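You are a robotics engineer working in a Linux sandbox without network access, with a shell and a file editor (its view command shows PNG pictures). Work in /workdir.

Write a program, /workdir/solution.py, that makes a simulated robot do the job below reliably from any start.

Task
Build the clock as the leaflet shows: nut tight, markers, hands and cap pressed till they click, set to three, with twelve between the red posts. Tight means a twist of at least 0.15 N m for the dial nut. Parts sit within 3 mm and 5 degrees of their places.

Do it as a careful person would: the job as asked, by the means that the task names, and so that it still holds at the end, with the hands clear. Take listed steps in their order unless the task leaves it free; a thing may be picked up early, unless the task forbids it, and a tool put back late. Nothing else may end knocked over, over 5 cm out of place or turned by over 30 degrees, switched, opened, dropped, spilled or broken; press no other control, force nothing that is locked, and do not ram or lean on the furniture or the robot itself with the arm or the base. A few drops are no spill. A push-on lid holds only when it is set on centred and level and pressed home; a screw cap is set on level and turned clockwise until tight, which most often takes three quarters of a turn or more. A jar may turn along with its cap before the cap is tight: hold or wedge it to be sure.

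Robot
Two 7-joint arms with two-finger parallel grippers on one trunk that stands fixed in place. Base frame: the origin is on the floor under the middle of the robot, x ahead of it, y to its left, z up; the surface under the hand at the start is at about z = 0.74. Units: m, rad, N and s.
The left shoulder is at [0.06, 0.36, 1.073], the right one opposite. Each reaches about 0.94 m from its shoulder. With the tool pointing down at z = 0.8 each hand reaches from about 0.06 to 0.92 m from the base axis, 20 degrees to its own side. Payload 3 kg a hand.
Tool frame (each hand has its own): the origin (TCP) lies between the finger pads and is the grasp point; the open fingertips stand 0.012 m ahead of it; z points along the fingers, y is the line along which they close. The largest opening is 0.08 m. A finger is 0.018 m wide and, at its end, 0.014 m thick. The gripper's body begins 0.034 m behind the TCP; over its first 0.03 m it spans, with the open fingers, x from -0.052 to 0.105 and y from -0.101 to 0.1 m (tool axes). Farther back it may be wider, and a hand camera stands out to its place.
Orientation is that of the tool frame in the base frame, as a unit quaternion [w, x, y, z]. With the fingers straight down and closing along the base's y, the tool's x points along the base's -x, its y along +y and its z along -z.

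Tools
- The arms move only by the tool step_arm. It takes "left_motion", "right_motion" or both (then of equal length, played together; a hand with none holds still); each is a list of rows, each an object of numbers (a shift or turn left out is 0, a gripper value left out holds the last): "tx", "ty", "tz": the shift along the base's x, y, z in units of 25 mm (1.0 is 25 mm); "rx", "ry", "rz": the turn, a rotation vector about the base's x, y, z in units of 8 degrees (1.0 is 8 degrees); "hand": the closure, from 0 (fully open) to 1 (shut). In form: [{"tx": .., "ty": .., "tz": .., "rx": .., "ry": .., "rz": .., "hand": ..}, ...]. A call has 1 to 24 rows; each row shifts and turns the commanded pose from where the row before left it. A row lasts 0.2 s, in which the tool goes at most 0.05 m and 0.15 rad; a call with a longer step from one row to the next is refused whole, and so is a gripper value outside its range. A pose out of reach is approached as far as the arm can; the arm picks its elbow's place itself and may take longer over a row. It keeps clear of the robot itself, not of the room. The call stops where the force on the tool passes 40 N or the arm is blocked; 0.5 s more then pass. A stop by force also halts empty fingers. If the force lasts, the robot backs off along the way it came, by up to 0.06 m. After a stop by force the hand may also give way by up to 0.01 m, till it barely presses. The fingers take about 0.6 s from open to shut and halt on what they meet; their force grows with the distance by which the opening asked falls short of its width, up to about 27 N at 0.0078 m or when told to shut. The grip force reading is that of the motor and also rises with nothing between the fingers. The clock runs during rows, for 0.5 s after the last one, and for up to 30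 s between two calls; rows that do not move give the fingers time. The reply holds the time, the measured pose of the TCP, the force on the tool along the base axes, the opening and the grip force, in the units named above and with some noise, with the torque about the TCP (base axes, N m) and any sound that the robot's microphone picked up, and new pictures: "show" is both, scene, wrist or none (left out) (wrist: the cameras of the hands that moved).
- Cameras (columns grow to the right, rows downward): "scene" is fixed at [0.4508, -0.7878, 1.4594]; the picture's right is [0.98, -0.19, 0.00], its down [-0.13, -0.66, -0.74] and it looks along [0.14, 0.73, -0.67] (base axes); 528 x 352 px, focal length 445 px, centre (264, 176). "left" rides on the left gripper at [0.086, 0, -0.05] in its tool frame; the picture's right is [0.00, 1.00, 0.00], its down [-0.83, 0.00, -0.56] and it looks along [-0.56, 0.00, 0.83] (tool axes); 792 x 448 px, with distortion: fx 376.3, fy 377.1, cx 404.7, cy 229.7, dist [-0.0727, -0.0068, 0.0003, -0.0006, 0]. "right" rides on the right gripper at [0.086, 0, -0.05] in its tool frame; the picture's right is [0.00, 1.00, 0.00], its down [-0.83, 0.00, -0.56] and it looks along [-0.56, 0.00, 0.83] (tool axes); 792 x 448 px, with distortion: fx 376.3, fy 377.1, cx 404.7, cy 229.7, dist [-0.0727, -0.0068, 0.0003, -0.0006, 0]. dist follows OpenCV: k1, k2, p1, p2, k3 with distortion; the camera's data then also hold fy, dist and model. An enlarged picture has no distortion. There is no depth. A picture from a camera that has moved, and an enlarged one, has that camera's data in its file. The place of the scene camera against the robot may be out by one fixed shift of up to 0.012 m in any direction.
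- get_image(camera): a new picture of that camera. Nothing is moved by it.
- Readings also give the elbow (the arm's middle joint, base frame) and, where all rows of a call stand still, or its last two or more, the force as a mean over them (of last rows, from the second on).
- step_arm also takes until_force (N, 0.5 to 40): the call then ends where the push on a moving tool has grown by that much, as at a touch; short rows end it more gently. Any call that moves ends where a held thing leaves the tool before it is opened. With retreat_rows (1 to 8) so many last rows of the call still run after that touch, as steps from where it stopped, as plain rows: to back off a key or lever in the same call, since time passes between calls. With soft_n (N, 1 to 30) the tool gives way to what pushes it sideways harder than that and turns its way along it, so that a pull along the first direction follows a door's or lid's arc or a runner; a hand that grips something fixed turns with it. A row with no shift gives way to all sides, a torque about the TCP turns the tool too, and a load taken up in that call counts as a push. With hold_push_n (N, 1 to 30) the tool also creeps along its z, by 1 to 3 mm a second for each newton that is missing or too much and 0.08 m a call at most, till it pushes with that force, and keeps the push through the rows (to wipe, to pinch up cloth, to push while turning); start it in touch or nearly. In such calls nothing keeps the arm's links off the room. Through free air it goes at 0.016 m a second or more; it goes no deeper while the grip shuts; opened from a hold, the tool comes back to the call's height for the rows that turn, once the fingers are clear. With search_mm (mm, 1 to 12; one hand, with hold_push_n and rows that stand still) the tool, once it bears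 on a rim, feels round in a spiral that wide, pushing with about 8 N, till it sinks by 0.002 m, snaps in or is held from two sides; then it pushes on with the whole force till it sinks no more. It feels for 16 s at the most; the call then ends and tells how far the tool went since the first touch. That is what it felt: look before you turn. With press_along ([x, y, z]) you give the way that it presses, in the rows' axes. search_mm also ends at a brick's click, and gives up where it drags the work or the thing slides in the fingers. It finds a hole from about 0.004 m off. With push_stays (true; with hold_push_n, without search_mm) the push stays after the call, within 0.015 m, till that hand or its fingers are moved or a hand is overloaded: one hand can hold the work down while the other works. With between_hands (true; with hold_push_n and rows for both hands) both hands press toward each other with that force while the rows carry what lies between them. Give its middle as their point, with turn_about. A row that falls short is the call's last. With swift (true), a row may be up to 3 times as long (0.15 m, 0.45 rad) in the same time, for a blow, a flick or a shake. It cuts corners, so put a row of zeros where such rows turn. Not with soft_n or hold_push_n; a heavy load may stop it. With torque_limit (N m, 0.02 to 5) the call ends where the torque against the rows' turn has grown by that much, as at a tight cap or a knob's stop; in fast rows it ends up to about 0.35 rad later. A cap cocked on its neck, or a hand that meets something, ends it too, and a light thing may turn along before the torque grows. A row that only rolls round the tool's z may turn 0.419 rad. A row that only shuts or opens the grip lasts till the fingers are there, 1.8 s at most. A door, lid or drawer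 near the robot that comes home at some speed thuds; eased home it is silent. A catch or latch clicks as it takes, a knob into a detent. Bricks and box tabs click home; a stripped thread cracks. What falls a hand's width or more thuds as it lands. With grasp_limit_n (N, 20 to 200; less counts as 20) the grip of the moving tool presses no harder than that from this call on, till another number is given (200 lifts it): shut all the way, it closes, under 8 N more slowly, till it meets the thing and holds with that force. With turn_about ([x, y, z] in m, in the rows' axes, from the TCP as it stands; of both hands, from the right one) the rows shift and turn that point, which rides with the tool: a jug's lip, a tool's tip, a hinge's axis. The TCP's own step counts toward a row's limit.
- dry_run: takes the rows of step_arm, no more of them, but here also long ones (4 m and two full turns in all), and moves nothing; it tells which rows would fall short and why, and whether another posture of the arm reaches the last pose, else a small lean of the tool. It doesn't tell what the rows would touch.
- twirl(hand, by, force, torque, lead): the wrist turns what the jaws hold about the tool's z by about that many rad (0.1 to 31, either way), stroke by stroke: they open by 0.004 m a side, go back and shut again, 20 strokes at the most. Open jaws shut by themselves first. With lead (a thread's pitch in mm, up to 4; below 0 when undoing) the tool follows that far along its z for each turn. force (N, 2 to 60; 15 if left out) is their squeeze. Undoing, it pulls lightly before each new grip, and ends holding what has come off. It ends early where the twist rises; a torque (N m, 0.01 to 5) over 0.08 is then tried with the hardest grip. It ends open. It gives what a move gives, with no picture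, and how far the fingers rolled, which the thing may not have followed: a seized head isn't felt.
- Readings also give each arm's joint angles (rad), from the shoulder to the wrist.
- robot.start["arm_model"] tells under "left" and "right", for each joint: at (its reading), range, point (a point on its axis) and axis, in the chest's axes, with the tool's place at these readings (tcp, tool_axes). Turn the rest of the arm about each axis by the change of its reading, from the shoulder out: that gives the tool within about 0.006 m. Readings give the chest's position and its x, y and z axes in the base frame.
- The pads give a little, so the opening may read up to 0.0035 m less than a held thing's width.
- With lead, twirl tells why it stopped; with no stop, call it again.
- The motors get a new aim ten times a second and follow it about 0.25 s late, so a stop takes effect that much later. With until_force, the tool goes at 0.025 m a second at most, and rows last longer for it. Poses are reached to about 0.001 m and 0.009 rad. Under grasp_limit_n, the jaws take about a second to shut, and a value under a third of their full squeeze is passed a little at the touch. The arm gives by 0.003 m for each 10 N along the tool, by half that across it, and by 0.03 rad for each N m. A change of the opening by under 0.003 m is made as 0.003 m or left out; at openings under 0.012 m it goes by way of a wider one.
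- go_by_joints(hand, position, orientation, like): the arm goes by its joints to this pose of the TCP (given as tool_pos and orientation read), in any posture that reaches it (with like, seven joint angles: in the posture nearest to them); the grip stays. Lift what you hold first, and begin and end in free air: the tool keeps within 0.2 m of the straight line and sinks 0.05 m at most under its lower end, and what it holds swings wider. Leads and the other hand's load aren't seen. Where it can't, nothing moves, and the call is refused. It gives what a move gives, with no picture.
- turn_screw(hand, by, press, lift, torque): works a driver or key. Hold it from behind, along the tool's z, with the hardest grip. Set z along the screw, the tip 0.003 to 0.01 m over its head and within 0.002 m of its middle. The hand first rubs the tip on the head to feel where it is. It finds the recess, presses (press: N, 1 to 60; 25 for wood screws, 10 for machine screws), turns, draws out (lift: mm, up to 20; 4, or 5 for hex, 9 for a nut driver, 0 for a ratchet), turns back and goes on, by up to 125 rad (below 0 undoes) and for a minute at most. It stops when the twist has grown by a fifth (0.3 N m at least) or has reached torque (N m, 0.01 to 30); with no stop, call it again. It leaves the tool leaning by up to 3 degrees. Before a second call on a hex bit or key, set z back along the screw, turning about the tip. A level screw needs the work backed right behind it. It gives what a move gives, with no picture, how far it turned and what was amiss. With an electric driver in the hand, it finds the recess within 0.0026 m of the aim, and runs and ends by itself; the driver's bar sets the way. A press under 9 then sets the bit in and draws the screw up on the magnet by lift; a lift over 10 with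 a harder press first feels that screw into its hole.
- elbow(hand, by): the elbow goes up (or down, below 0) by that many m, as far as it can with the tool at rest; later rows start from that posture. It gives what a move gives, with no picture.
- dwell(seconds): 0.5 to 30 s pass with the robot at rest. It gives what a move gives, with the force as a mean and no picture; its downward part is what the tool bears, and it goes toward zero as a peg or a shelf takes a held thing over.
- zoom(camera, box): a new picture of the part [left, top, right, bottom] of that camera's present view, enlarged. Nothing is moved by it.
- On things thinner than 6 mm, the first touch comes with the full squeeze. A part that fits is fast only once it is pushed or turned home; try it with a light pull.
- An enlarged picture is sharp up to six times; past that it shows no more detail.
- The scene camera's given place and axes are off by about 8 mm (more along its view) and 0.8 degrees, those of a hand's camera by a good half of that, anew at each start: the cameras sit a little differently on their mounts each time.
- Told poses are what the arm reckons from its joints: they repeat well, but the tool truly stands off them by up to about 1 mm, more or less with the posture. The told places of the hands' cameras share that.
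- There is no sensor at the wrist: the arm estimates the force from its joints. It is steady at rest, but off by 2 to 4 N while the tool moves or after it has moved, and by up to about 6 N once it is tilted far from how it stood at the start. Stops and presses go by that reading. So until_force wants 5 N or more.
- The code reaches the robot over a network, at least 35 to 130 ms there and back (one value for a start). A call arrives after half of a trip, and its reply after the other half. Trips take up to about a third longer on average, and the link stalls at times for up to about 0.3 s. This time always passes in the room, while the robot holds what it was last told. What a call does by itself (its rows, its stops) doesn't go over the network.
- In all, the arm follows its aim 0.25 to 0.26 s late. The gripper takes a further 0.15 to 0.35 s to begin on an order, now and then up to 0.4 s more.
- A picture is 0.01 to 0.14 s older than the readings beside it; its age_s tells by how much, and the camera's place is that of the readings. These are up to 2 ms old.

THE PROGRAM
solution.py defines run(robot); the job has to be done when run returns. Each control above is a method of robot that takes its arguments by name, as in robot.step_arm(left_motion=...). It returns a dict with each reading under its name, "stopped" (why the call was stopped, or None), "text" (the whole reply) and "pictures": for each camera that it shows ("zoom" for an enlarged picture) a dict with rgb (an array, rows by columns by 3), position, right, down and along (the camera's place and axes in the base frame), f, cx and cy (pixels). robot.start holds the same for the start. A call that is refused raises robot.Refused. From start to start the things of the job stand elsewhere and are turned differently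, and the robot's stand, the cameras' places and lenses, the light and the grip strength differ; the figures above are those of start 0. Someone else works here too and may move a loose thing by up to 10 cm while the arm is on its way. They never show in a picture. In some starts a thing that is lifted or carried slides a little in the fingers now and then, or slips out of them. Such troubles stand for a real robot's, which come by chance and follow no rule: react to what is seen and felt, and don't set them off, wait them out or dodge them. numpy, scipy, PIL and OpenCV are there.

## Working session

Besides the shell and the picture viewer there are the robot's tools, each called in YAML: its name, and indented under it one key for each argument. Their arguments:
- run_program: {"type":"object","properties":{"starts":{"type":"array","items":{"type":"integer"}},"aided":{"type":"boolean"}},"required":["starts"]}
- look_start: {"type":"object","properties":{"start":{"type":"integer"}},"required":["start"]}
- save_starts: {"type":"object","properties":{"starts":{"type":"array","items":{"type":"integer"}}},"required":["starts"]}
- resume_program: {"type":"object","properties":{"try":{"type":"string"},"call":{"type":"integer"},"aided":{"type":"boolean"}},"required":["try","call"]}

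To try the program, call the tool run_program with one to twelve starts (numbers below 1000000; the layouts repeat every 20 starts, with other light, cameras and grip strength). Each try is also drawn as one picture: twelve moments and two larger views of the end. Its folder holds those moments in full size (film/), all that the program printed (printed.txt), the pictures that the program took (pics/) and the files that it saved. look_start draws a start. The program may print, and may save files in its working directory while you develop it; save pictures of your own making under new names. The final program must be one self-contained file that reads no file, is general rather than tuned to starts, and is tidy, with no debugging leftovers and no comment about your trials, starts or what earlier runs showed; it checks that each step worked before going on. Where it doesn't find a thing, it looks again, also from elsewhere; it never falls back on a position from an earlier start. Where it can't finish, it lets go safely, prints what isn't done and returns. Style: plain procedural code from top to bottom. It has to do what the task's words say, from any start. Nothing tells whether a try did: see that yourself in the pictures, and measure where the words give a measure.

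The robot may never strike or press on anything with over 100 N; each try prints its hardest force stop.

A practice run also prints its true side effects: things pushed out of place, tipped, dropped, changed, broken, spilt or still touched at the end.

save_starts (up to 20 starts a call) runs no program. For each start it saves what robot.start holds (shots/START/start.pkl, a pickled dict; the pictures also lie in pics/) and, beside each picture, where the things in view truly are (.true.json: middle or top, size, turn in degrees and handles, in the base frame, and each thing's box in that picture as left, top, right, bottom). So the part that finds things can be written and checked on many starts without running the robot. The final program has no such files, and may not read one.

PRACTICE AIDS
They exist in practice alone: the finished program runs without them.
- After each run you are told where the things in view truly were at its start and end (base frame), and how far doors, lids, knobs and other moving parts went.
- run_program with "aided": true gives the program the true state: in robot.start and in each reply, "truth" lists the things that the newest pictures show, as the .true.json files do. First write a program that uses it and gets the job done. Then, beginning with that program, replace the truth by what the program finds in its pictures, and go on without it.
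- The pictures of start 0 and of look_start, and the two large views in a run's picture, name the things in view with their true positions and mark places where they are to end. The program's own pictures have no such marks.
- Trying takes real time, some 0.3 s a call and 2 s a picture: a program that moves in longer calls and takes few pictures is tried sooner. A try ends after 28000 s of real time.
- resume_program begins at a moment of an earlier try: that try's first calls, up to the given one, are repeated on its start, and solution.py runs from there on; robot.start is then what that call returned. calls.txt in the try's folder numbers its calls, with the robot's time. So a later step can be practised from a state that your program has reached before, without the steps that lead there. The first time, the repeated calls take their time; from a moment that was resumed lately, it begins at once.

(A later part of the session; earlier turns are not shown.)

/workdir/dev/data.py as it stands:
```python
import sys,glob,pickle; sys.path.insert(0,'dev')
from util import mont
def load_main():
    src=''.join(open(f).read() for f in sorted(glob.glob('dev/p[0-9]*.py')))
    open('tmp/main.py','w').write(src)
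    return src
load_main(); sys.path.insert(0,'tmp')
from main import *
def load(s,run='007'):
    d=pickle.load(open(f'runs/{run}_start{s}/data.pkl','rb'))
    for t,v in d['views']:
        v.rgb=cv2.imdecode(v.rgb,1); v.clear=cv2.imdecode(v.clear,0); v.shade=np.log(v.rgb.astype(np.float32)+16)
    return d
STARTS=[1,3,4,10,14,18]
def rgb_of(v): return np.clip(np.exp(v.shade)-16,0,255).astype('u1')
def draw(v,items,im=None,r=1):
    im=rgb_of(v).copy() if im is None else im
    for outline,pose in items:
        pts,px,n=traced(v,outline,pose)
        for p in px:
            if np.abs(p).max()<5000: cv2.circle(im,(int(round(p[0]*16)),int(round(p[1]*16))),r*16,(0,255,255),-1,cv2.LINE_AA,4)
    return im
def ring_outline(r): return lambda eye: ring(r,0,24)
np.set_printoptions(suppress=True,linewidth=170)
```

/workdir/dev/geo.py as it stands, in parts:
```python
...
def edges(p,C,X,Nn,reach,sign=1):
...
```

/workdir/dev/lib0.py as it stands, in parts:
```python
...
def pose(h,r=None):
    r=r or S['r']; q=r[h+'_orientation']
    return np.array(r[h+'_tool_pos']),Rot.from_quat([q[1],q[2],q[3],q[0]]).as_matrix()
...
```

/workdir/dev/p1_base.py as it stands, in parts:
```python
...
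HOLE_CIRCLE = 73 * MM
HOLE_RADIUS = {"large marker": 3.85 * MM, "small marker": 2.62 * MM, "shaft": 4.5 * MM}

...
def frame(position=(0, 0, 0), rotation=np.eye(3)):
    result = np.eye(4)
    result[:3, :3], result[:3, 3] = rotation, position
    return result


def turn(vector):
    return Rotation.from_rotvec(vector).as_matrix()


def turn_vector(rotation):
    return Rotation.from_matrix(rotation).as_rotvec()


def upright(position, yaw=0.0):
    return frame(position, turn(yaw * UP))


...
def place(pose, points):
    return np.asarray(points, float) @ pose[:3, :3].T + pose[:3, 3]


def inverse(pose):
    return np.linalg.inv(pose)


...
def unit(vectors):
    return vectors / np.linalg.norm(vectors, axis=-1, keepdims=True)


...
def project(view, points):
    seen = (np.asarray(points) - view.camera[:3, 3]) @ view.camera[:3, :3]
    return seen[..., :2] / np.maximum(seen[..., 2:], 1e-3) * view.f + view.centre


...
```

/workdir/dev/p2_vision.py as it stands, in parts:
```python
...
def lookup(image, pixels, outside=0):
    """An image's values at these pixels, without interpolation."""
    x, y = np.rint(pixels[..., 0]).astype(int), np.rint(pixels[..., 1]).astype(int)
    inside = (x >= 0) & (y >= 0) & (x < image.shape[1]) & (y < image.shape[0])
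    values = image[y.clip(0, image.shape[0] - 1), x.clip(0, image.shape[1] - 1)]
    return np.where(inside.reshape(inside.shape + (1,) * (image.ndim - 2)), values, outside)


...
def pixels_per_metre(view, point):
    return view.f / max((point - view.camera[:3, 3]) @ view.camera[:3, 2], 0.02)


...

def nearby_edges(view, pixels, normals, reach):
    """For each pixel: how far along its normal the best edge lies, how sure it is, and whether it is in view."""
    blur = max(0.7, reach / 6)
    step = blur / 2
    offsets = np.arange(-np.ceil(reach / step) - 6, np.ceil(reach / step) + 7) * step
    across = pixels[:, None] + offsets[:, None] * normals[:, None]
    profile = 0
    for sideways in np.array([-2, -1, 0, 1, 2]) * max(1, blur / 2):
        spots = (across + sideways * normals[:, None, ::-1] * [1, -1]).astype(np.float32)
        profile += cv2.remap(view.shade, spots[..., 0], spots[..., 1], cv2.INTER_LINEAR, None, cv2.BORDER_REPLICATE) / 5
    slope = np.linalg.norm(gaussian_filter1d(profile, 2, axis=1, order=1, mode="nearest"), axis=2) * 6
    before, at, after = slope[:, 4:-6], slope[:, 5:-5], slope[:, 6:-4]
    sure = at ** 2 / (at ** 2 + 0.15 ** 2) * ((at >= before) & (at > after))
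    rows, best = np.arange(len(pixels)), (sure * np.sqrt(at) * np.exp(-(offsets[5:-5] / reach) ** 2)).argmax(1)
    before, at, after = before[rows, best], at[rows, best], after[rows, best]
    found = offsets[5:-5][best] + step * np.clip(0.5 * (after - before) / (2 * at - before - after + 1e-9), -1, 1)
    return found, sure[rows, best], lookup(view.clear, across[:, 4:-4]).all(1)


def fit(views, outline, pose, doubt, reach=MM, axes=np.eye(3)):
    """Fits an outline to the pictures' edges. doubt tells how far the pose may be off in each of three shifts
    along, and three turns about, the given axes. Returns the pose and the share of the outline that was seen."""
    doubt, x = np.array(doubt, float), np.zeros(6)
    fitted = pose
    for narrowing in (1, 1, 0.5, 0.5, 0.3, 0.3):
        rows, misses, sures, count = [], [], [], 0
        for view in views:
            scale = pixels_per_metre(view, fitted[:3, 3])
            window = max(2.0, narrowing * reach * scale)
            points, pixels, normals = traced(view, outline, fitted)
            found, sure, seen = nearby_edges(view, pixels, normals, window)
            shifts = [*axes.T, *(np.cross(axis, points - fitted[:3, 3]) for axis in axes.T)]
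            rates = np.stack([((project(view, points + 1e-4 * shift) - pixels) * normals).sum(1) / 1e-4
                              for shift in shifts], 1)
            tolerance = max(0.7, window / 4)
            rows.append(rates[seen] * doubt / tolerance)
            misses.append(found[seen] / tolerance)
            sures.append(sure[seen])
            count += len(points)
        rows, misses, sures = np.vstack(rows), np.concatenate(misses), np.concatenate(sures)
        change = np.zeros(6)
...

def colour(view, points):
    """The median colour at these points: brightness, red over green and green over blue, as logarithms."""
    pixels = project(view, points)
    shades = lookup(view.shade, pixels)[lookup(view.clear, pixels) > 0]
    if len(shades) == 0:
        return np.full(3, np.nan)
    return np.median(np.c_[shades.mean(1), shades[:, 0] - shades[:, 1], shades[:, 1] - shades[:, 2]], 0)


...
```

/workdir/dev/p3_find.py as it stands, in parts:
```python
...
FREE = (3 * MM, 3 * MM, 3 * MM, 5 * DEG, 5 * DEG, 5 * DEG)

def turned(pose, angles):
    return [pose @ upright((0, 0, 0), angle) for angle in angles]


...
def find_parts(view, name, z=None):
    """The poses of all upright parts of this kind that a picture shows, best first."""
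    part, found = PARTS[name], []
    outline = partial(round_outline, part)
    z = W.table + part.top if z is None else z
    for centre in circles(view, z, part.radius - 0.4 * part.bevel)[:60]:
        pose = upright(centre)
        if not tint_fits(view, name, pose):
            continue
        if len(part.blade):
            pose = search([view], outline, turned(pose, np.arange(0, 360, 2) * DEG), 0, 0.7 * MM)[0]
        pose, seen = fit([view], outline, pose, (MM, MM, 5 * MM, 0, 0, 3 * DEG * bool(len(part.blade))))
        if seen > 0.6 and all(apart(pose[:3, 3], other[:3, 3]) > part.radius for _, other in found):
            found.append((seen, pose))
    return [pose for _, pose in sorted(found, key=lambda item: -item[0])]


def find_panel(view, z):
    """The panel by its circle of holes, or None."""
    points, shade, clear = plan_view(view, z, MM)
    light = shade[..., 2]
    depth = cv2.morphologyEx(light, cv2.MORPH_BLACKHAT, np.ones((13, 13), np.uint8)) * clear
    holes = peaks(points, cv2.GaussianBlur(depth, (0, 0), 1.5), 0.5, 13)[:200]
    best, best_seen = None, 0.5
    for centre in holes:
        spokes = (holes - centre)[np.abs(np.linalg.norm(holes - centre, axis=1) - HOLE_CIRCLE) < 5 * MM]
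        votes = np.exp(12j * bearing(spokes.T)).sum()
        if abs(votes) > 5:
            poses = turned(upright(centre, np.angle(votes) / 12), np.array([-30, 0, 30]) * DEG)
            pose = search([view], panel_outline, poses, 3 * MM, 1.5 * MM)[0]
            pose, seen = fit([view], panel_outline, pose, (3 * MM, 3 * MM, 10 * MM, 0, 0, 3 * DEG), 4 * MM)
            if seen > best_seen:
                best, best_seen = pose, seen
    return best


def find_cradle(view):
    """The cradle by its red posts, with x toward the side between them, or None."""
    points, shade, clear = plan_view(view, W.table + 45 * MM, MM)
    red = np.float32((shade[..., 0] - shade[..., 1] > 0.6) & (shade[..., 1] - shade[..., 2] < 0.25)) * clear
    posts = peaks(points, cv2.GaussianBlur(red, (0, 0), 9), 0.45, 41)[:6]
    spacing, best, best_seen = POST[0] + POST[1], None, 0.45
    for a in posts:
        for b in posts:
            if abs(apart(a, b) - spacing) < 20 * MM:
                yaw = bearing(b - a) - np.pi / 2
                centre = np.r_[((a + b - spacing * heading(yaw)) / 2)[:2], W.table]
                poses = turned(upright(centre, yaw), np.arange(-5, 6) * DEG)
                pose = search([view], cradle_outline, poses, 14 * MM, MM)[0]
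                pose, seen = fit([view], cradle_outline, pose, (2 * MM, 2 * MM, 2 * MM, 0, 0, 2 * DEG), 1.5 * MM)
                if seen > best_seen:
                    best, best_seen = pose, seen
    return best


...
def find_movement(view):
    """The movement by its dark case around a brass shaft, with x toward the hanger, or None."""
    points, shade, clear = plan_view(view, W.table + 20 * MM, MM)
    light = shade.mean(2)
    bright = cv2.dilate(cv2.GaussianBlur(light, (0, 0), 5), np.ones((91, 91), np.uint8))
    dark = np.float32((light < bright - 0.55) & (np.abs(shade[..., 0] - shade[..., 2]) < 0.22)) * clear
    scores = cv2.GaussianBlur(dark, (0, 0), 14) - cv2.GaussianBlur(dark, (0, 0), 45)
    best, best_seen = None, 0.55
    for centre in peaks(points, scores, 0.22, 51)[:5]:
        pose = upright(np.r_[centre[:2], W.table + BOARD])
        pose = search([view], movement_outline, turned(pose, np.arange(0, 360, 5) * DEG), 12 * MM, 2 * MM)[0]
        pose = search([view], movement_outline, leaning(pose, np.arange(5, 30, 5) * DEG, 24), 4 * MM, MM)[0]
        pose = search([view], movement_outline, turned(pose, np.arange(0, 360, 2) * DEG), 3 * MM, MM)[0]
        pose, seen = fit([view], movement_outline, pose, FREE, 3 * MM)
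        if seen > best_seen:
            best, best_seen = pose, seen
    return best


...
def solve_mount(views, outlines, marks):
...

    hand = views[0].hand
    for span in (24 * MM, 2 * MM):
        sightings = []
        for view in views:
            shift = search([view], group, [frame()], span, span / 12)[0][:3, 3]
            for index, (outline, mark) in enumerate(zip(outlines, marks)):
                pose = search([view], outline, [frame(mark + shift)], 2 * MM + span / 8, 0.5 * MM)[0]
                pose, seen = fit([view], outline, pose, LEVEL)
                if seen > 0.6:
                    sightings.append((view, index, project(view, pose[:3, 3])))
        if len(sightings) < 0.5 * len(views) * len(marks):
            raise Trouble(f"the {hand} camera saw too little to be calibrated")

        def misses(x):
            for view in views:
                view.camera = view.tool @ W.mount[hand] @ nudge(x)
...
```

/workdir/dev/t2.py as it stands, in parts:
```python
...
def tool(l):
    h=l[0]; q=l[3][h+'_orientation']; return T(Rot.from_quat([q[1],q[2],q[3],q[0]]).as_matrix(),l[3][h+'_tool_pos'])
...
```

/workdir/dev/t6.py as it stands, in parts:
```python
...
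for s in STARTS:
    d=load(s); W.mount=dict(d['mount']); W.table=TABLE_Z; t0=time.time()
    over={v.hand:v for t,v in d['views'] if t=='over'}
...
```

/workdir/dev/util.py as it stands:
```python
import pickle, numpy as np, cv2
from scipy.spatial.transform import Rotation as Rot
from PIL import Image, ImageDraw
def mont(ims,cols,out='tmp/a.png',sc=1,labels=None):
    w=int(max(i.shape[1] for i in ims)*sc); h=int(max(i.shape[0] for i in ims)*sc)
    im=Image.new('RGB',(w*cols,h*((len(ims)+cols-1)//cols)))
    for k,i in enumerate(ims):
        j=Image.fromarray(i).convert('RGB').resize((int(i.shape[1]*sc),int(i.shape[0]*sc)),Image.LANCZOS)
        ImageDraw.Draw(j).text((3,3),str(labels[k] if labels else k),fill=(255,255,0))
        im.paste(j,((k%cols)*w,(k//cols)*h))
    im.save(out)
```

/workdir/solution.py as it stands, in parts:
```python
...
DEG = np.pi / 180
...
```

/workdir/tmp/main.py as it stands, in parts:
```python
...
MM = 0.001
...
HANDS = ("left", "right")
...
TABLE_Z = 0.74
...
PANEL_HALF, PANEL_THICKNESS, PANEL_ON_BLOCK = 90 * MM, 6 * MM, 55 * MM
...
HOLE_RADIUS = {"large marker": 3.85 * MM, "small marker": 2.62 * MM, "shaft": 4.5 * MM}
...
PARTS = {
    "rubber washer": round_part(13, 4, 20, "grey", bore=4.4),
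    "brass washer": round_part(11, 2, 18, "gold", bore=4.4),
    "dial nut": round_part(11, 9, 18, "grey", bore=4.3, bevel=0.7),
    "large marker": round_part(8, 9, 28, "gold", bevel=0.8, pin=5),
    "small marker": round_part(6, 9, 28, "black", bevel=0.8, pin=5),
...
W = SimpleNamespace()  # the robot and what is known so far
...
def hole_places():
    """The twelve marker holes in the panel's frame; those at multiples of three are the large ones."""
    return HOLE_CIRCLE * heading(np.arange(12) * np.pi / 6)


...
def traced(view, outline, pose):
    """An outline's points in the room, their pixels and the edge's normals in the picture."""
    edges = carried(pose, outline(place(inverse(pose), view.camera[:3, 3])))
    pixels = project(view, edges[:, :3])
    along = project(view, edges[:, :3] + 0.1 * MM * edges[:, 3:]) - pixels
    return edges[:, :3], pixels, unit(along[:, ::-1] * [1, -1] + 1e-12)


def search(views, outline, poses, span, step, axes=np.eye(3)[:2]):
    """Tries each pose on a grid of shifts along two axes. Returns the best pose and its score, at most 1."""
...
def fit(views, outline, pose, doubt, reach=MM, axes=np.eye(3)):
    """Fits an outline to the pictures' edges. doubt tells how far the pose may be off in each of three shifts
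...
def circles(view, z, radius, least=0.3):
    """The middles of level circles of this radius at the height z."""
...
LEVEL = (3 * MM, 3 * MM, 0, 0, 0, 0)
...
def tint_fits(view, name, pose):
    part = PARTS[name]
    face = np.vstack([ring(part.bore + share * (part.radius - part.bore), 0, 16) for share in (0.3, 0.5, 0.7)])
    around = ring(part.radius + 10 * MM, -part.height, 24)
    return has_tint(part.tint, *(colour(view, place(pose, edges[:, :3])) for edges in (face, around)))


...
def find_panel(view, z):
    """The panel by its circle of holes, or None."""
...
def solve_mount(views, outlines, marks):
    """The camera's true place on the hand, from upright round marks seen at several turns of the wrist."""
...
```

```bash
cd /workdir; cat > dev/t7.py <<'E'
from data import *
ims=[]
for s in STARTS:
    d=load(s); W.mount=dict(d['mount']); W.table=TABLE_Z
    over={v.hand:v for t,v in d['views'] if t=='over'}
    v=over['left']; name='small marker'; part=PARTS[name]; outline=partial(round_outline,part)
    cs=circles(v,W.table+part.top,part.radius-0.4*part.bevel)
    T=np.array([t['centre'] for t in d['truth'][name]])
    items=[]
    print(s,len(cs))
    for k,c in enumerate(cs[:60]):
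        dd=np.linalg.norm(T[:,:2]-c[:2],axis=1).min()
        p,seen=fit([v],outline,upright(c),(MM,MM,5*MM,0,0,0))
        if tint_fits(v,name,upright(c)) or dd<.012: print('   ',k,np.round(c,3),round(dd*1000,1),tint_fits(v,name,upright(c)),round(seen,2),np.round(p[2,3],4)); items.append((outline,p))
    im=draw(v,items); c=project(v,T.mean(0)).astype(int)
    ims.append(im[max(c[1]-220,0):c[1]+220,max(c[0]-300,0):c[0]+300])
    if s==3: break
cv2.imwrite('tmp/a.png',cv2.resize(np.vstack([i[:440,:600] for i in ims]),None,fx=1.5,fy=1.5)[...,::-1])
E
python3 dev/t7.py
```

```text
1 64
    0 [0.484 0.249 0.768] 6.6 True 0.6 0.7674
    1 [0.482 0.204 0.768] 46.5 True 0.62 0.7672
    3 [0.441 0.25  0.768] 7.4 True 0.62 0.7678
    4 [0.484 0.294 0.768] 8.0 True 0.52 0.7679
    5 [0.442 0.295 0.768] 8.2 True 0.57 0.7666
    6 [0.481 0.16  0.768] 46.6 True 1.0 0.766
    7 [0.439 0.206 0.768] 5.6 True 0.67 0.7661
    8 [0.439 0.161 0.768] 5.5 False 0.52 0.7668
    13 [0.745 0.136 0.768] 289.4 True 0.32 0.7682
    19 [0.754 0.112 0.768] 308.1 True 0.35 0.7688
    23 [0.74  0.067 0.768] 319.8 True 0.32 0.7673
    25 [0.545 0.187 0.768] 93.2 True 0.17 0.7648
    32 [0.547 0.29  0.768] 67.2 True 0.2 0.7668
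    36 [0.694 0.511 0.768] 299.5 True 0.37 0.7677
3 64
    0 [0.601 0.256 0.768] 3.2 True 0.77 0.7673
    1 [0.602 0.164 0.768] 3.0 True 0.93 0.7673
    2 [0.601 0.21  0.768] 3.2 True 0.78 0.7677
    3 [0.645 0.257 0.768] 3.5 True 0.63 0.7672
    4 [0.645 0.21  0.768] 4.0 True 0.73 0.768
    6 [0.647 0.119 0.768] 42.7 True 1.0 0.7672
    7 [0.646 0.165 0.768] 43.0 True 0.92 0.7676
    8 [0.602 0.119 0.768] 3.2 True 0.75 0.7684
    19 [0.707 0.255 0.768] 61.0 True 0.2 0.7674
    24 [0.707 0.15  0.768] 88.0 True 0.22 0.7681
    49 [0.661 0.077 0.768] 71.9 True 0.28 0.7669
```

View /workdir/tmp/a.png

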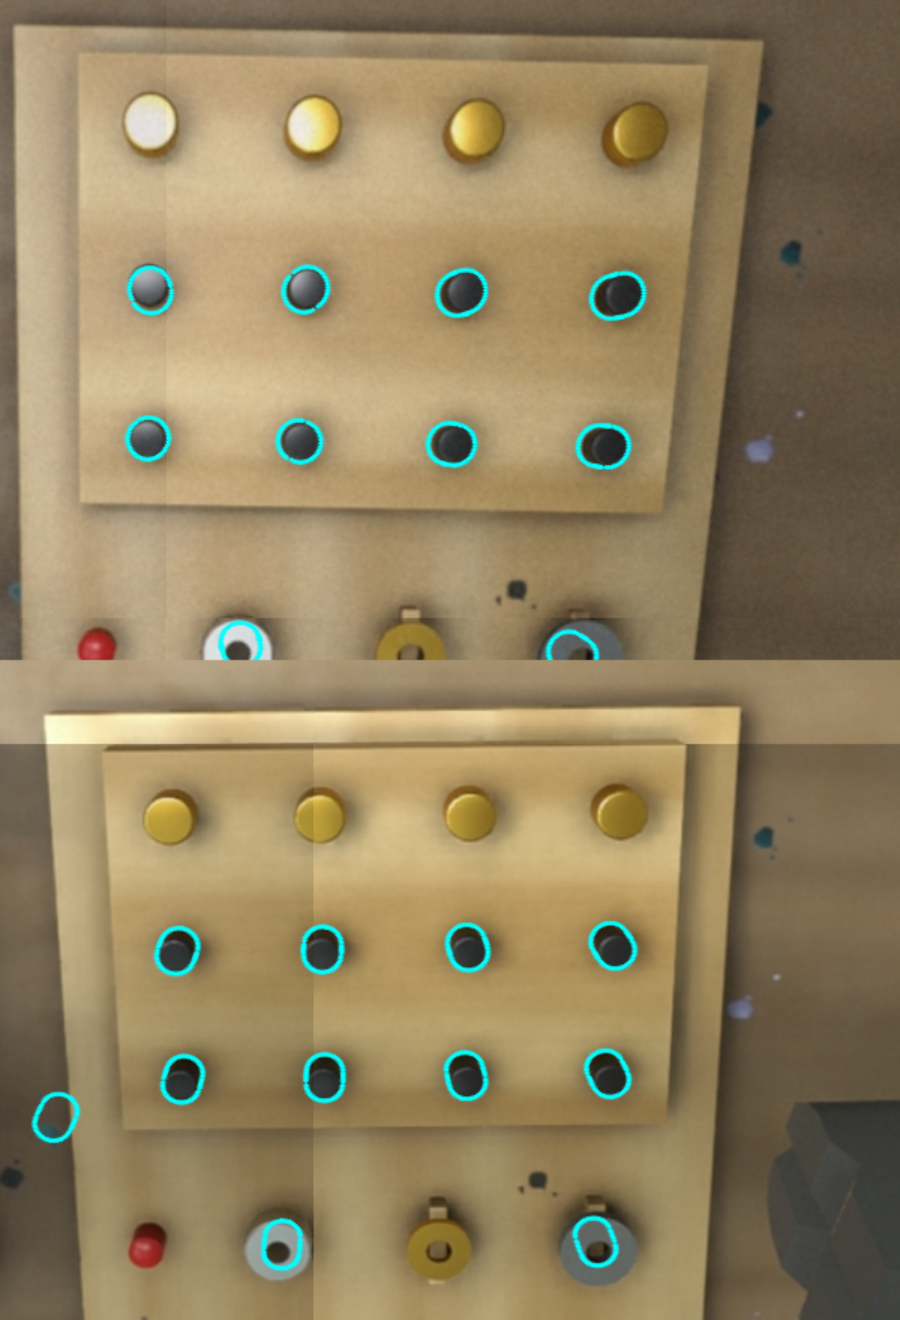

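```bash
cd /workdir; cat > dev/t7.py <<'E'
from data import *
rows=[]
for s in [1,3,10]:
    d=load(s); W.mount=dict(d['mount']); W.table=TABLE_Z
    vs=[v for t,v in d['views'] if t=='cal' and v.hand=='left']
    ims=[]
    for name in ['small marker','large marker']:
      part=PARTS[name]; outline=partial(round_outline,part)
      T=np.array([t['centre'] for t in d['truth'][name]])+[0,0,.007]
      ims=[]
      for v in vs:
        k=np.argmax(np.linalg.norm(T[:,:2]-v.camera[:2,3],axis=1))
        p,sc=search([v],outline,[upright(T[k])],12*MM,.5*MM)
        p,seen=fit([v],outline,p,LEVEL)
        c=project(v,p[:3,3]); 
        M=np.array([[6,0,120-6*c[0]],[0,6,120-6*c[1]]]); im=cv2.warpAffine(rgb_of(v),M,(240,240),flags=cv2.INTER_CUBIC)
        pts,px,n=traced(v,outline,p)
        for q in px[::2]: cv2.circle(im,tuple((6*(q-c)+120).round().astype(int).tolist()),1,(0,255,255),-1)
        cv2.putText(im,f'{seen:.2f}',(5,15),0,.5,(255,255,255))
        ims.append(im)
      rows.append(np.hstack(ims))
cv2.imwrite('tmp/a.png',np.vstack(rows)[...,::-1])
print(d['truth']['small marker'][0],d['truth']['large marker'][0])
E
python3 dev/t7.py
```

```text
{'name': 'small marker', 'centre': [0.43, 0.22, 0.761], 'size': [0.012, 0.012, 0.014], 'yaw': -97.0, 'tilt': 0, 'foot_top_z': [0.753, 0.768]} {'name': 'large marker', 'centre': [0.387, 0.225, 0.761], 'size': [0.016, 0.016, 0.014], 'yaw': -97.0, 'tilt': 0, 'foot_top_z': [0.753, 0.768]}
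```

View /workdir/tmp/a.png

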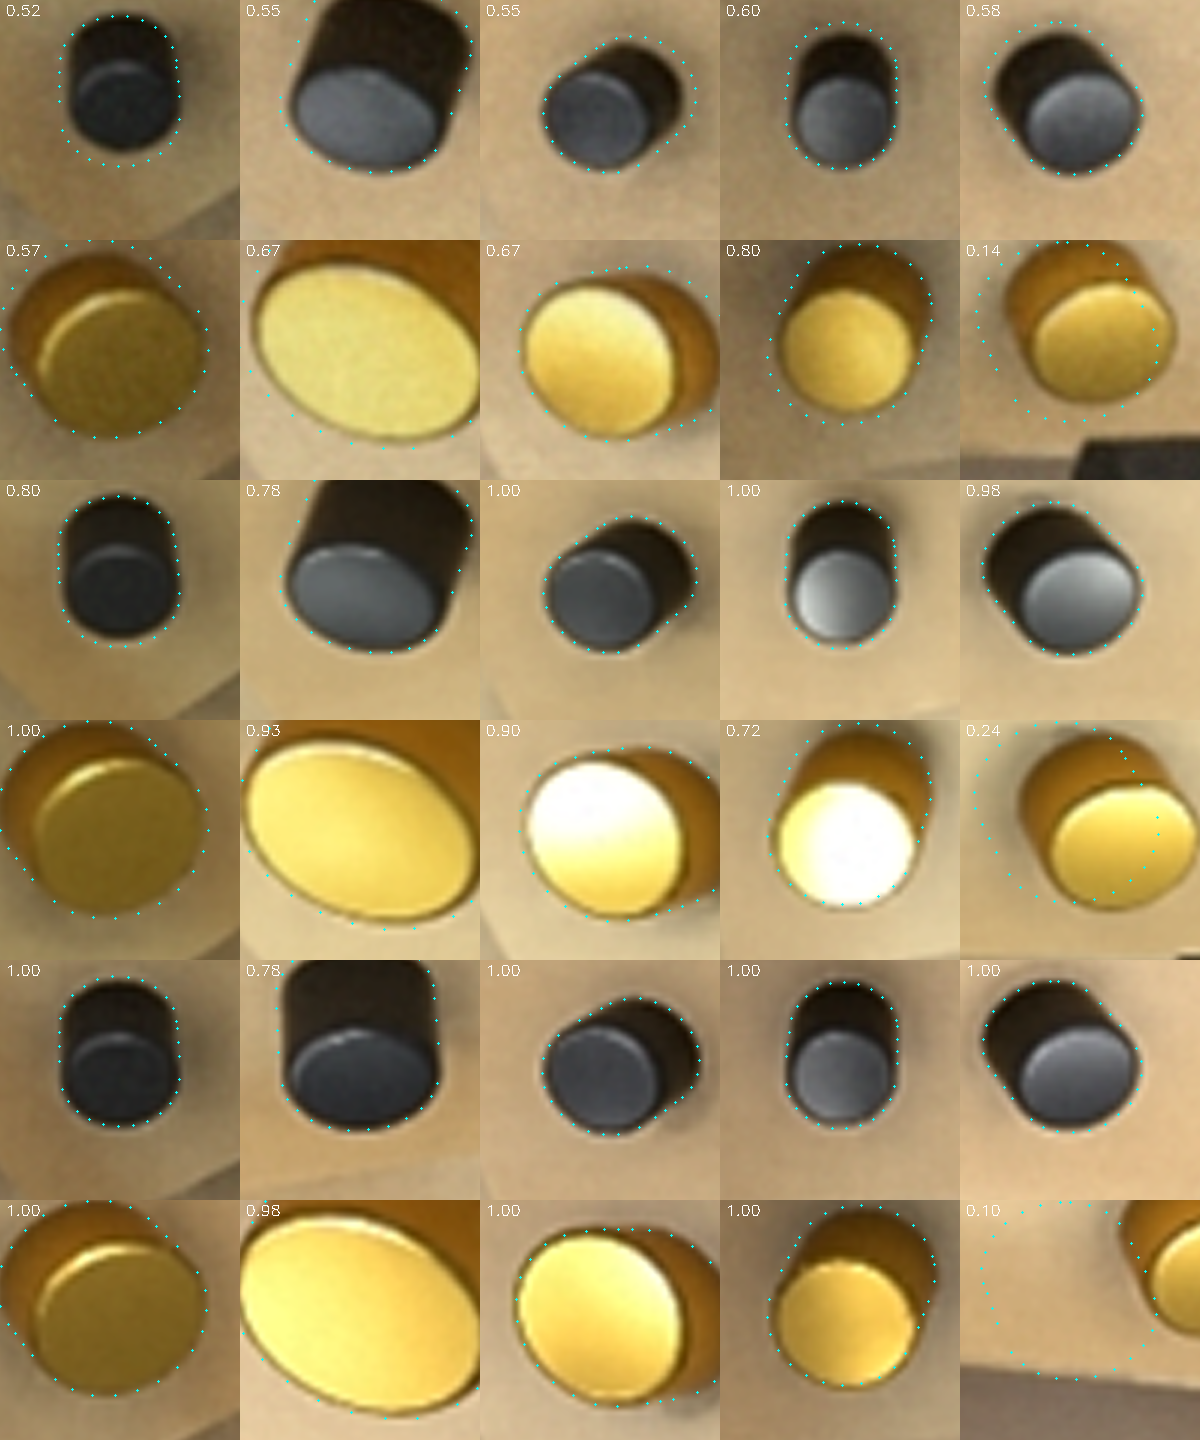

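```bash
cd /workdir; python3 - <<'E'
import json,glob,collections
for s in range(20):
    seen={}
    for f in glob.glob(f'shots/{s}/pics/*.true.json'):
        d=json.load(open(f)); d=d if isinstance(d,list) else d.get('things',d)
        for t in d:
            seen.setdefault(t['name'],set()).add((tuple(round(1000*x) for x in t['size']),tuple(round(1000*x) for x in t.get('foot_top_z',[]))))
    print(s,{k[:9]:list(v)[0] for k,v in sorted(seen.items())})
E
```

```text
0 {'brass was': ((22, 22, 2), (756, 758)), 'clock cra': ((206, 206, 63), (740, 803)), 'clock mov': ((55, 74, 60), (749, 809)), 'dial nut': ((23, 22, 9), (749, 758)), 'large mar': ((16, 16, 14), (753, 768)), 'poured pa': ((180, 180, 6), (789, 795)), 'rubber wa': ((26, 26, 4), (756, 760)), 'small mar': ((12, 12, 14), (753, 768))}
1 {'brass was': ((22, 22, 2), (756, 758)), 'clock cra': ((206, 206, 63), (740, 803)), 'clock mov': ((55, 74, 60), (749, 809)), 'dial nut': ((23, 22, 9), (749, 758)), 'large mar': ((16, 16, 14), (753, 768)), 'poured pa': ((180, 180, 6), (789, 795)), 'rubber wa': ((26, 26, 4), (756, 760)), 'small mar': ((12, 12, 14), (753, 768))}
2 {'brass was': ((22, 22, 2), (756, 758)), 'clock cra': ((206, 206, 63), (740, 803)), 'clock mov': ((55, 74, 60), (749, 809)), 'dial nut': ((23, 22, 9), (749, 758)), 'large mar': ((16, 16, 14), (753, 768)), 'poured pa': ((180, 180, 6), (789, 795)), 'rubber wa': ((26, 26, 4), (756, 760)), 'small mar': ((12, 12, 14), (753, 768))}
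3 {'brass was': ((22, 22, 2), (756, 758)), 'clock cra': ((206, 206, 63), (740, 803)), 'clock mov': ((55, 74, 60), (749, 809)), 'dial nut': ((23, 22, 9), (749, 758)), 'large mar': ((16, 16, 14), (753, 768)), 'poured pa': ((180, 180, 6), (789, 795)), 'rubber wa': ((26, 26, 4), (756, 760)), 'small mar': ((12, 12, 14), (753, 768))}
4 {'brass was': ((22, 22, 2), (756, 758)), 'clock cra': ((206, 206, 63), (740, 803)), 'clock mov': ((55, 74, 60), (737, 815)), 'dial nut': ((23, 22, 9), (749, 758)), 'large mar': ((16, 16, 14), (753, 768)), 'poured pa': ((180, 180, 6), (789, 795)), 'rubber wa': ((26, 26, 4), (756, 760)), 'small mar': ((12, 12, 14), (753, 768))}
5 {'brass was': ((22, 22, 2), (756, 758)), 'clock cra': ((206, 206, 63), (740, 803)), 'clock mov': ((55, 74, 60), (739, 816)), 'dial nut': ((23, 22, 9), (749, 758)), 'large mar': ((16, 16, 14), (753, 768)), 'poured pa': ((180, 180, 6), (789, 795)), 'rubber wa': ((26, 26, 4), (756, 760)), 'small mar': ((12, 12, 14), (753, 768))}
6 {'brass was': ((22, 22, 2), (756, 758)), 'clock cra': ((206, 206, 63), (740, 803)), 'clock mov': ((55, 74, 60), (749, 809)), 'dial nut': ((23, 22, 9), (749, 758)), 'large mar': ((16, 16, 14), (753, 768)), 'poured pa': ((180, 180, 6), (789, 795)), 'rubber wa': ((26, 26, 4), (756, 760)), 'small mar': ((12, 12, 14), (753, 768))}
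7 {'brass was': ((22, 22, 2), (756, 758)), 'clock cra': ((206, 206, 63), (740, 803)), 'clock mov': ((55, 74, 60), (740, 800)), 'dial nut': ((23, 22, 9), (749, 758)), 'large mar': ((16, 16, 14), (753, 768)), 'poured pa': ((180, 180, 6), (789, 795)), 'rubber wa': ((26, 26, 4), (756, 760)), 'small mar': ((12, 12, 14), (753, 768))}
8 {'brass was': ((22, 22, 2), (756, 758)), 'clock cra': ((206, 206, 63), (740, 803)), 'clock mov': ((55, 74, 60), (749, 809)), 'dial nut': ((23, 22, 9), (749, 758)), 'large mar': ((16, 16, 14), (753, 768)), 'poured pa': ((180, 180, 6), (789, 795)), 'rubber wa': ((26, 26, 4), (756, 760)), 'small mar': ((12, 12, 14), (753, 768))}
9 {'brass was': ((22, 22, 2), (756, 758)), 'clock cra': ((206, 206, 63), (740, 803)), 'clock mov': ((55, 74, 60), (749, 809)), 'dial nut': ((23, 22, 9), (749, 758)), 'large mar': ((16, 16, 14), (753, 768)), 'poured pa': ((180, 180, 6), (789, 795)), 'rubber wa': ((26, 26, 4), (756, 760)), 'small mar': ((12, 12, 14), (753, 768))}
10 {'brass was': ((22, 22, 2), (756, 758)), 'clock cra': ((206, 206, 63), (740, 803)), 'clock mov': ((55, 74, 60), (749, 809)), 'dial nut': ((23, 22, 9), (749, 758)), 'large mar': ((16, 16, 14), (753, 768)), 'poured pa': ((180, 180, 6), (789, 795)), 'rubber wa': ((26, 26, 4), (756, 760)), 'small mar': ((12, 12, 14), (753, 768))}
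11 {'brass was': ((22, 22, 2), (756, 758)), 'clock cra': ((206, 206, 63), (740, 803)), 'clock mov': ((55, 74, 60), (749, 809)), 'dial nut': ((23, 22, 9), (749, 758)), 'large mar': ((16, 16, 14), (753, 768)), 'poured pa': ((180, 180, 6), (789, 795)), 'rubber wa': ((26, 26, 4), (756, 760)), 'small mar': ((12, 12, 14), (753, 768))}
12 {'brass was': ((22, 22, 2), (756, 758)), 'clock cra': ((206, 206, 63), (740, 803)), 'clock mov': ((55, 74, 60), (740, 800)), 'dial nut': ((23, 22, 9), (749, 758)), 'large mar': ((16, 16, 14), (753, 768)), 'poured pa': ((180, 180, 6), (789, 795)), 'rubber wa': ((26, 26, 4), (756, 760)), 'small mar': ((12, 12, 14), (753, 768))}
13 {'brass was': ((22, 22, 2), (756, 758)), 'clock cra': ((206, 206, 63), (740, 803)), 'clock mov': ((55, 74, 60), (749, 809)), 'dial nut': ((23, 22, 9), (749, 758)), 'large mar': ((16, 16, 14), (753, 768)), 'poured pa': ((180, 180, 6), (789, 795)), 'rubber wa': ((26, 26, 4), (756, 760)), 'small mar': ((12, 12, 14), (753, 768))}
14 {'brass was': ((22, 22, 2), (756, 758)), 'clock cra': ((206, 206, 63), (740, 803)), 'clock mov': ((55, 74, 60), (740, 821)), 'dial nut': ((23, 22, 9), (749, 758)), 'large mar': ((16, 16, 14), (753, 768)), 'poured pa': ((180, 180, 6), (789, 795)), 'rubber wa': ((26, 26, 4), (756, 760)), 'small mar': ((12, 12, 14), (753, 768))}
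15 {'brass was': ((22, 22, 2), (756, 758)), 'clock cra': ((206, 206, 63), (740, 803)), 'clock mov': ((55, 74, 60), (749, 809)), 'dial nut': ((23, 22, 9), (749, 758)), 'large mar': ((16, 16, 14), (753, 768)), 'poured pa': ((180, 180, 6), (789, 795)), 'rubber wa': ((26, 26, 4), (756, 760)), 'small mar': ((12, 12, 14), (753, 768))}
16 {'brass was': ((22, 22, 2), (756, 758)), 'clock cra': ((206, 206, 63), (740, 803)), 'clock mov': ((55, 74, 60), (749, 809)), 'dial nut': ((23, 22, 9), (749, 758)), 'large mar': ((16, 16, 14), (753, 768)), 'poured pa': ((180, 180, 6), (789, 795)), 'rubber wa': ((26, 26, 4), (756, 760)), 'small mar': ((12, 12, 14), (753, 768))}
17 {'brass was': ((22, 22, 2), (756, 758)), 'clock cra': ((206, 206, 63), (740, 803)), 'clock mov': ((55, 74, 60), (749, 809)), 'dial nut': ((23, 22, 9), (749, 758)), 'large mar': ((16, 16, 14), (753, 768)), 'poured pa': ((180, 180, 6), (789, 795)), 'rubber wa': ((26, 26, 4), (756, 760)), 'small mar': ((12, 12, 14), (753, 768))}
18 {'brass was': ((22, 22, 2), (756, 758)), 'clock cra': ((206, 206, 63), (740, 803)), 'clock mov': ((55, 74, 60), (749, 809)), 'dial nut': ((23, 22, 9), (749, 758)), 'large mar': ((16, 16, 14), (753, 768)), 'poured pa': ((180, 180, 6), (789, 795)), 'rubber wa': ((26, 26, 4), (756, 760)), 'small mar': ((12, 12, 14), (753, 768))}
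19 {'brass was': ((22, 22, 2), (756, 758)), 'clock cra': ((206, 206, 63), (740, 803)), 'clock mov': ((55, 74, 60), (749, 809)), 'dial nut': ((23, 22, 9), (749, 758)), 'large mar': ((16, 16, 14), (753, 768)), 'poured pa': ((180, 180, 6), (789, 795)), 'rubber wa': ((26, 26, 4), (756, 760)), 'small mar': ((12, 12, 14), (753, 768))}
```

```bash
cd /workdir; python3 - <<'E'
import re
s=open('dev/p2_vision.py').read()
a=s.index("def nearby_edges"); b=s.index("def colour(")
new='''def nearby_edges(view, pixels, normals, reach):
    """For each pixel: how far along its normal the best edge lies, how sure it is, and whether it is in view."""
    blur = max(0.7, reach / 6)
    step = blur / 2
    offsets = np.arange(-np.ceil(reach / step) - 6, np.ceil(reach / step) + 7) * step
    across = pixels[:, None] + offsets[:, None] * normals[:, None]
    profile = 0
    for sideways in np.array([-2, -1, 0, 1, 2]) * max(1, blur / 2):
        spots = (across + sideways * normals[:, None, ::-1] * [1, -1]).astype(np.float32)
        profile += np.exp(cv2.remap(view.shade, spots[..., 0], spots[..., 1], cv2.INTER_LINEAR, None, cv2.BORDER_REPLICATE))
    profile /= profile.mean(1, keepdims=True)
    slope = np.linalg.norm(gaussian_filter1d(profile, 2, axis=1, order=1, mode="nearest"), axis=2) * 6
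    before, at, after = slope[:, 4:-6], slope[:, 5:-5], slope[:, 6:-4]
    sure = at ** 2 / (at ** 2 + 0.15 ** 2) * ((at >= before) & (at > after))
    rows, best = np.arange(len(pixels)), (sure * np.sqrt(at) * np.exp(-(offsets[5:-5] / reach) ** 2)).argmax(1)
    before, at, after = before[rows, best], at[rows, best], after[rows, best]
    found = offsets[5:-5][best] + step * np.clip(0.5 * (after - before) / (2 * at - before - after + 1e-9), -1, 1)
    return found, sure[rows, best], lookup(view.clear, across[:, 4:-4]).all(1)


def doubts(level=0.0, height=0.0, yaw=0.0, lean=0.0, ray=np.zeros(3), axes=np.eye(3)):
    """Rows of a shift and a turn by which a pose may well be off; ray is one more shift."""
    rows = np.diag([level, level, height, lean, lean, yaw]) @ np.kron(np.eye(2), axes.T)
    return np.vstack([rows, np.r_[ray, 0, 0, 0]])


def along_ray(view, point, length):
    return length * unit(point - view.camera[:3, 3])


def fit(views, outline, pose, doubt, reach=MM):
    """Fits an outline to the pictures' edges. Returns the pose and the share of the outline that was seen."""
    fitted, x = pose, np.zeros(len(doubt))
    for narrowing in (1, 1, 0.5, 0.5, 0.3, 0.3):
        rows, misses, sures, count = [], [], [], 0
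        for view in views:
            window = max(2.0, narrowing * reach * pixels_per_metre(view, fitted[:3, 3]))
            points, pixels, normals = traced(view, outline, fitted)
            found, sure, seen = nearby_edges(view, pixels, normals, window)
            shifts = doubt[:, None, :3] + np.cross(doubt[:, None, 3:], points - fitted[:3, 3])
            rates = ((project(view, points + 0.01 * shifts) - pixels) * normals).sum(2).T / 0.01
            tolerance = max(0.7, window / 4)
            rows.append(rates[seen] / tolerance)
            misses.append(found[seen] / tolerance)
            sures.append(sure[seen])
            count += len(points)
        rows, misses, sures = np.vstack(rows), np.concatenate(misses), np.concatenate(sures)
        change = np.zeros(len(doubt))
        for _ in range(6):
            weights = 0.3 * sures / (1 + (misses - rows @ change) ** 2) ** 2
            change = np.linalg.solve(rows.T * weights @ rows + np.eye(len(doubt)), rows.T * weights @ misses - x)
        x += change
        shift, spin = (x @ doubt).reshape(2, 3)
        fitted = frame(pose[:3, 3] + shift, turn(spin) @ pose[:3, :3])
    matched = (sures > 0.3) & (np.abs(misses - rows @ change) < 1.8)
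    return fitted, matched.sum() / max(len(matched), 0.5 * count)


'''
s=s[:a]+new+s[b:]
open('dev/p2_vision.py','w').write(s)
s=open('dev/p3_find.py').read()
a=s.index("LEVEL = "); b=s.index("def turned")
s=s[:a].rstrip('\n')+'\n\n'+s[b:]
s=s.replace("pose, seen = fit([view], outline, pose, (MM, MM, 5 * MM, 0, 0, 3 * DEG * bool(len(part.blade))))",
"pose, seen = fit([view], outline, pose, doubts(MM, yaw=3 * DEG * bool(len(part.blade)),\n                                                       ray=along_ray(view, centre, W.mount_doubt[view.hand])))")
s=s.replace("fit([view], panel_outline, pose, (3 * MM, 3 * MM, 10 * MM, 0, 0, 3 * DEG), 4 * MM)","fit([view], panel_outline, pose, doubts(5 * MM, 10 * MM, 3 * DEG), 4 * MM)")
s=s.replace("fit([view], cradle_outline, pose, (2 * MM, 2 * MM, 2 * MM, 0, 0, 2 * DEG), 1.5 * MM)","fit([view], cradle_outline, pose, doubts(2 * MM, 2 * MM, 2 * DEG), 1.5 * MM)")
s=s.replace("fit([view], movement_outline, pose, FREE, 3 * MM)","fit([view], movement_outline, pose, doubts(3 * MM, 3 * MM, 5 * DEG, 5 * DEG), 3 * MM)")
s=s.replace("pose, seen = fit([view], outline, pose, LEVEL)","pose, seen = fit([view], outline, pose, doubts(2 * MM, ray=along_ray(view, mark, span / 2)))")
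open('dev/p3_find.py','w').write(s)
E
sed -i 's/W.table=TABLE_Z; t0/W.table=TABLE_Z; W.mount_doubt={h:8*MM for h in HANDS}; t0/' dev/t6.py; python3 dev/t6.py
```

```text
1 panel [ 0.592 -0.3    0.794] 7 0.7
   left [ 2.8  1.5 -8. ] [  9.6   4.6 -16.9] spread 0.26 err [7.66 0.48 0.2 ] scale 48.36 off [-0.5  0.3 -0.3] [0.53 0.39 0.13] 1.6
   right [-1.6 -5.1 -3. ] [ -1.2  -1.6 -13.2] spread 0.12 err [ 1.03 -0.04  1.31] scale 73.0 off [ 0.4 -0.3  0.4] [0.55 0.63 0.17] 2.8
3 panel [ 0.738 -0.35   0.786] 8 0.7
   left [-0.1  2.8 -1.2] [ 5.6  4.2 -8. ] spread 0.08 err [-0.55 -1.48  0.64] scale 52.26 off [ 0.1 -0.8  0.2] [0.75 0.96 0.21] 1.7
   right [-3.1 -0.5 -6.9] [ -4.3   5.8 -12.2] spread 0.09 err [ 0.11  2.16 -0.33] scale 72.38 off [ 0.3  0.9 -0. ] [1.03 0.99 0.2 ] 2.9
4 panel [ 0.684 -0.243  0.794] 8 0.6
   left [0.4 1.  2.1] [1.1 5.7 8.3] spread 0.14 err [-0.11 -0.03  1.02] scale 52.43 off [-0.2 -0.4 -0.1] [0.45 0.45 0.34] 1.7
   right [-2.2  1.7 -1.5] [-3.1 -4.6 14.4] spread 0.12 err [ 1.4   0.23 -0.45] scale 73.52 off [ 0.5  0.3 -0.1] [0.56 0.32 0.24] 2.8
10 panel [ 0.533 -0.371  0.789] 5 0.6
   left [-1.7 -0.8  4.2] [-20.6  -0.5   6.7] spread 0.22 err [20.54 -2.33  2.02] scale 50.61 off [-0.5 -0.1 -0.3] [0.66 0.33 0.15] 1.3
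   right [ 2.6  2.6 -9.7] [4.1 6.3 3.9] spread 0.06 err [ 0.89 -0.61  0.31] scale 73.04 off [ 0.8 -0.3  0.2] [0.49 0.53 0.28] 2.4
14 panel [ 0.584 -0.32   0.793] 7 0.5
   left [ 0.1 -2.3 -3.9] [ 0.1 10.3 -1.1] spread 0.23 err [8.45 1.28 1.85] scale 48.87 off [0.4 0.7 0.3] [0.5  0.69 0.19] 1.4
   right [-5.9  1.2 -4.8] [ 4.  -6.7  0.9] spread 0.07 err [-0.26 -1.37  0.  ] scale 73.53 off [-0.5 -0.8 -0. ] [0.8  0.59 0.27] 2.6
18 panel [ 0.642 -0.335  0.787] 8 0.6
   left [-3.3 -2.   4.4] [-5.2  0.7 -4.7] spread 0.1 err [-0.72  0.29  0.31] scale 51.93 off [-0.4  0.3 -0.3] [0.53 0.28 0.15] 1.6
   right [ -0.5  -6.4 -12.1] [  0.  -11.4   4.9] spread 0.07 err [ 1.27 -0.44  0.7 ] scale 73.6 off [ 0.3 -0.3  0.2] [0.64 0.79 0.14] 2.8
```

```bash
cd /workdir; cat > dev/t7.py <<'E'
from data import *
for s in STARTS:
    d=load(s)
    for h in HANDS:
        vs=[v for t,v in d['views'] if v.hand==h]
        cams=[v.tool@d['mount'][h] for v in vs]
        A=np.vstack([np.c_[np.eye(3),v.read[:3,:3]] for v in vs]); b=np.concatenate([c[:3,3]-v.read[:3,3] for c,v in zip(cams,vs)])
        x=np.linalg.lstsq(A,b,rcond=None)[0]
        rot=np.array([turn_vector(v.read[:3,:3].T@c[:3,:3]) for c,v in zip(cams,vs)])
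        print(s,h,np.round(x*1000,2),'res',np.round((A@x-b).std()*1000,3),np.round(rot.mean(0)*1000,1),np.round(rot.std(0)*1000,2))
print(vs[2].read, cams[2])
import pickle; st=pickle.load(open('shots/3/start.pkl','rb')); print({k:v for k,v in st.items() if k.startswith('left')}); print({k:v for k,v in st['pictures']['left'].items() if k!='rgb'})
E
python3 dev/t7.py
```

```text
1 left [ -0.7    0.36   0.53  86.19   0.02 -50.53] res 0.119 [-467.6 -468.2 1520.9] [1.01 0.65 0.57]
1 right [  0.64  -0.43   0.72  85.94  -0.06 -49.87] res 0.146 [-467.7 -468.3 1521.2] [1.05 0.87 0.3 ]
3 left [ -0.29  -1.15   0.88  86.1   -0.08 -50.2 ] res 0.121 [-468.4 -467.9 1520.7] [1.35 0.43 0.43]
3 right [  0.18   1.34   0.04  86.13  -0.06 -50.57] res 0.128 [-467.9 -467.4 1520.9] [0.93 1.05 0.8 ]
4 left [ -0.61  -0.44   0.67  86.13  -0.1  -50.35] res 0.193 [-468.2 -468.8 1519.5] [0.9  2.2  0.55]
4 right [  0.65   0.53  -0.29  86.26   0.09 -50.84] res 0.159 [-467.6 -468.9 1519.8] [1.32 1.17 0.45]
10 left [ -0.87   0.1    0.36  86.26   0.16 -50.46] res 0.268 [-467.3 -468.2 1518.3] [1.31 1.9  0.55]
10 right [  1.01  -0.25  -0.51  86.28   0.04 -51.03] res 0.23 [-466.2 -468.1 1518.9] [2.47 1.42 1.01]
14 left [  0.6    0.83   1.1   86.21   0.12 -49.95] res 0.123 [-468.1 -468.8 1517.6] [1.2  1.35 0.98]
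14 right [ -0.64  -1.05  -0.13  86.23  -0.06 -50.67] res 0.182 [-468.5 -468.1 1517.5] [1.56 1.55 0.83]
18 left [ -0.52   0.4    0.67  86.15  -0.01 -50.21] res 0.132 [-467.8 -467.4 1519.9] [1.38 0.82 0.53]
18 right [  0.73  -0.43   0.28  86.26   0.07 -50.22] res 0.211 [-467.2 -467.9 1520. ] [1.26 1.23 0.82]
[[-0.98992058 -0.00412966  0.14156336  0.5419    ]
 [-0.00384596  0.99999001  0.00227761 -0.3397    ]
 [-0.14157135  0.0017102  -0.98992658  0.9566    ]
 [ 0.          0.          0.          1.        ]] [[-0.00273609  0.73947682  0.67317646  0.45      ]
 [ 0.99999544  0.00116071  0.0027894  -0.3404    ]
 [ 0.00128134  0.67318102 -0.73947662  0.9946    ]
 [ 0.          0.          0.          1.        ]]
{'left_tool_pos': [0.5661, 0.3633, 1.0461], 'left_orientation': [0.0, 0.001, 1.0, 0.0], 'left_contact_force': [0.0, 0.0, 0.0], 'left_wrist_torque': [0.0, 0.0, 0.0], 'left_grip_width': 0.08, 'left_grasp_force': 0.1, 'left_joint angles': [-0.065, -0.096, 0.058, 2.25, 0.007, 0.988, -0.012], 'left_elbow': [0.1121, 0.3589, 1.3951]}
{'position': array([0.4795, 0.3621, 1.0968]), 'right': array([0.0022, 1.    , 0.    ]), 'down': array([ 0.8266, -0.0018,  0.5629]), 'along': array([ 0.5629, -0.0011, -0.8266]), 'f': 376.3, 'cx': 404.7, 'cy': 229.7, 'fy': 377.1, 'dist': array([-0.0727, -0.0068,  0.0003, -0.0006,  0.    ]), 'model': 'radial', 'age_s': 0.05}
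```

```bash
cd /workdir; cat > dev/t7.py <<'E'
from data import *
for s in STARTS:
  for var in (0,1):
    d=load(s); W.mount=dict(d['mount']); W.table=TABLE_Z; W.mount_doubt={h:8*MM for h in HANDS}
    for t,v in d['views']:
        if var: v.tool[:3,3]=v.read[:3,3]; v.camera=v.tool@W.mount[v.hand]
    over={v.hand:v for t,v in d['views'] if t=='over'}
    P=find_panel(over['right'],W.table+PANEL_ON_BLOCK)
    vs=[v for t,v in d['views'] if t=='cal' and v.hand=='right']
    marks=place(P,np.r_[hole_places(),[[0,0,0]]]); outl=[ring_outline(r) for r in [HOLE_RADIUS['large marker' if i%3==0 else 'small marker'] for i in range(12)]+[4.5*MM]]
    marks[:,2]=W.table+PANEL_ON_BLOCK
    marks,sp=solve_mount(vs,outl,marks)
    e=inverse(d['mount']['right'])@W.mount['right']
    err=marks[-1]-d['truth']['poured panel'][0]['centre']-[0,0,.003]; sc=np.linalg.norm(marks[:12]-marks[-1],axis=1).mean()
    print(s,var,np.round(W.mount['right'][:3,3]*1000,1),'spread',round(sp*1000,3),'err',np.round(err*1000,2),'scale',round(sc*1000,2))
E
python3 dev/t7.py
```

```text
1 0 [ 91.2  -2.1 -50. ] spread 0.122 err [ 1.03 -0.04  1.31] scale 73.0
1 1 [ 91.4  -0.6 -48.6] spread 0.066 err [0.31 0.3  0.16] scale 72.79
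3 0 [ 90.4  -1.7 -56. ] spread 0.093 err [ 0.11  2.16 -0.33] scale 72.38
3 1 [ 92.   -2.9 -58.1] spread 0.144 err [-0.12  0.79  0.18] scale 73.08
4 0 [ 85.1  -1.8 -52.9] spread 0.124 err [ 1.4   0.23 -0.45] scale 73.52
4 1 [ 85.9  -1.9 -53.9] spread 0.108 err [ 0.72 -0.19  0.2 ] scale 73.67
10 0 [ 88.9   2.8 -60. ] spread 0.064 err [ 0.89 -0.61  0.31] scale 73.04
10 1 [ 90.1   2.6 -60.7] spread 0.094 err [-0.08 -0.35  0.1 ] scale 73.35
14 0 [ 88.7  -6.6 -55. ] spread 0.073 err [-0.26 -1.37  0.  ] scale 73.53
14 1 [ 87.9  -4.6 -54.7] spread 0.108 err [ 0.28 -0.3  -0.04] scale 73.4
18 0 [ 97.5  -1.1 -56.8] spread 0.073 err [ 1.27 -0.44  0.7 ] scale 73.6
18 1 [ 97.3  -0.3 -55. ] spread 0.085 err [ 0.6  -0.02 -0.16] scale 73.19
```

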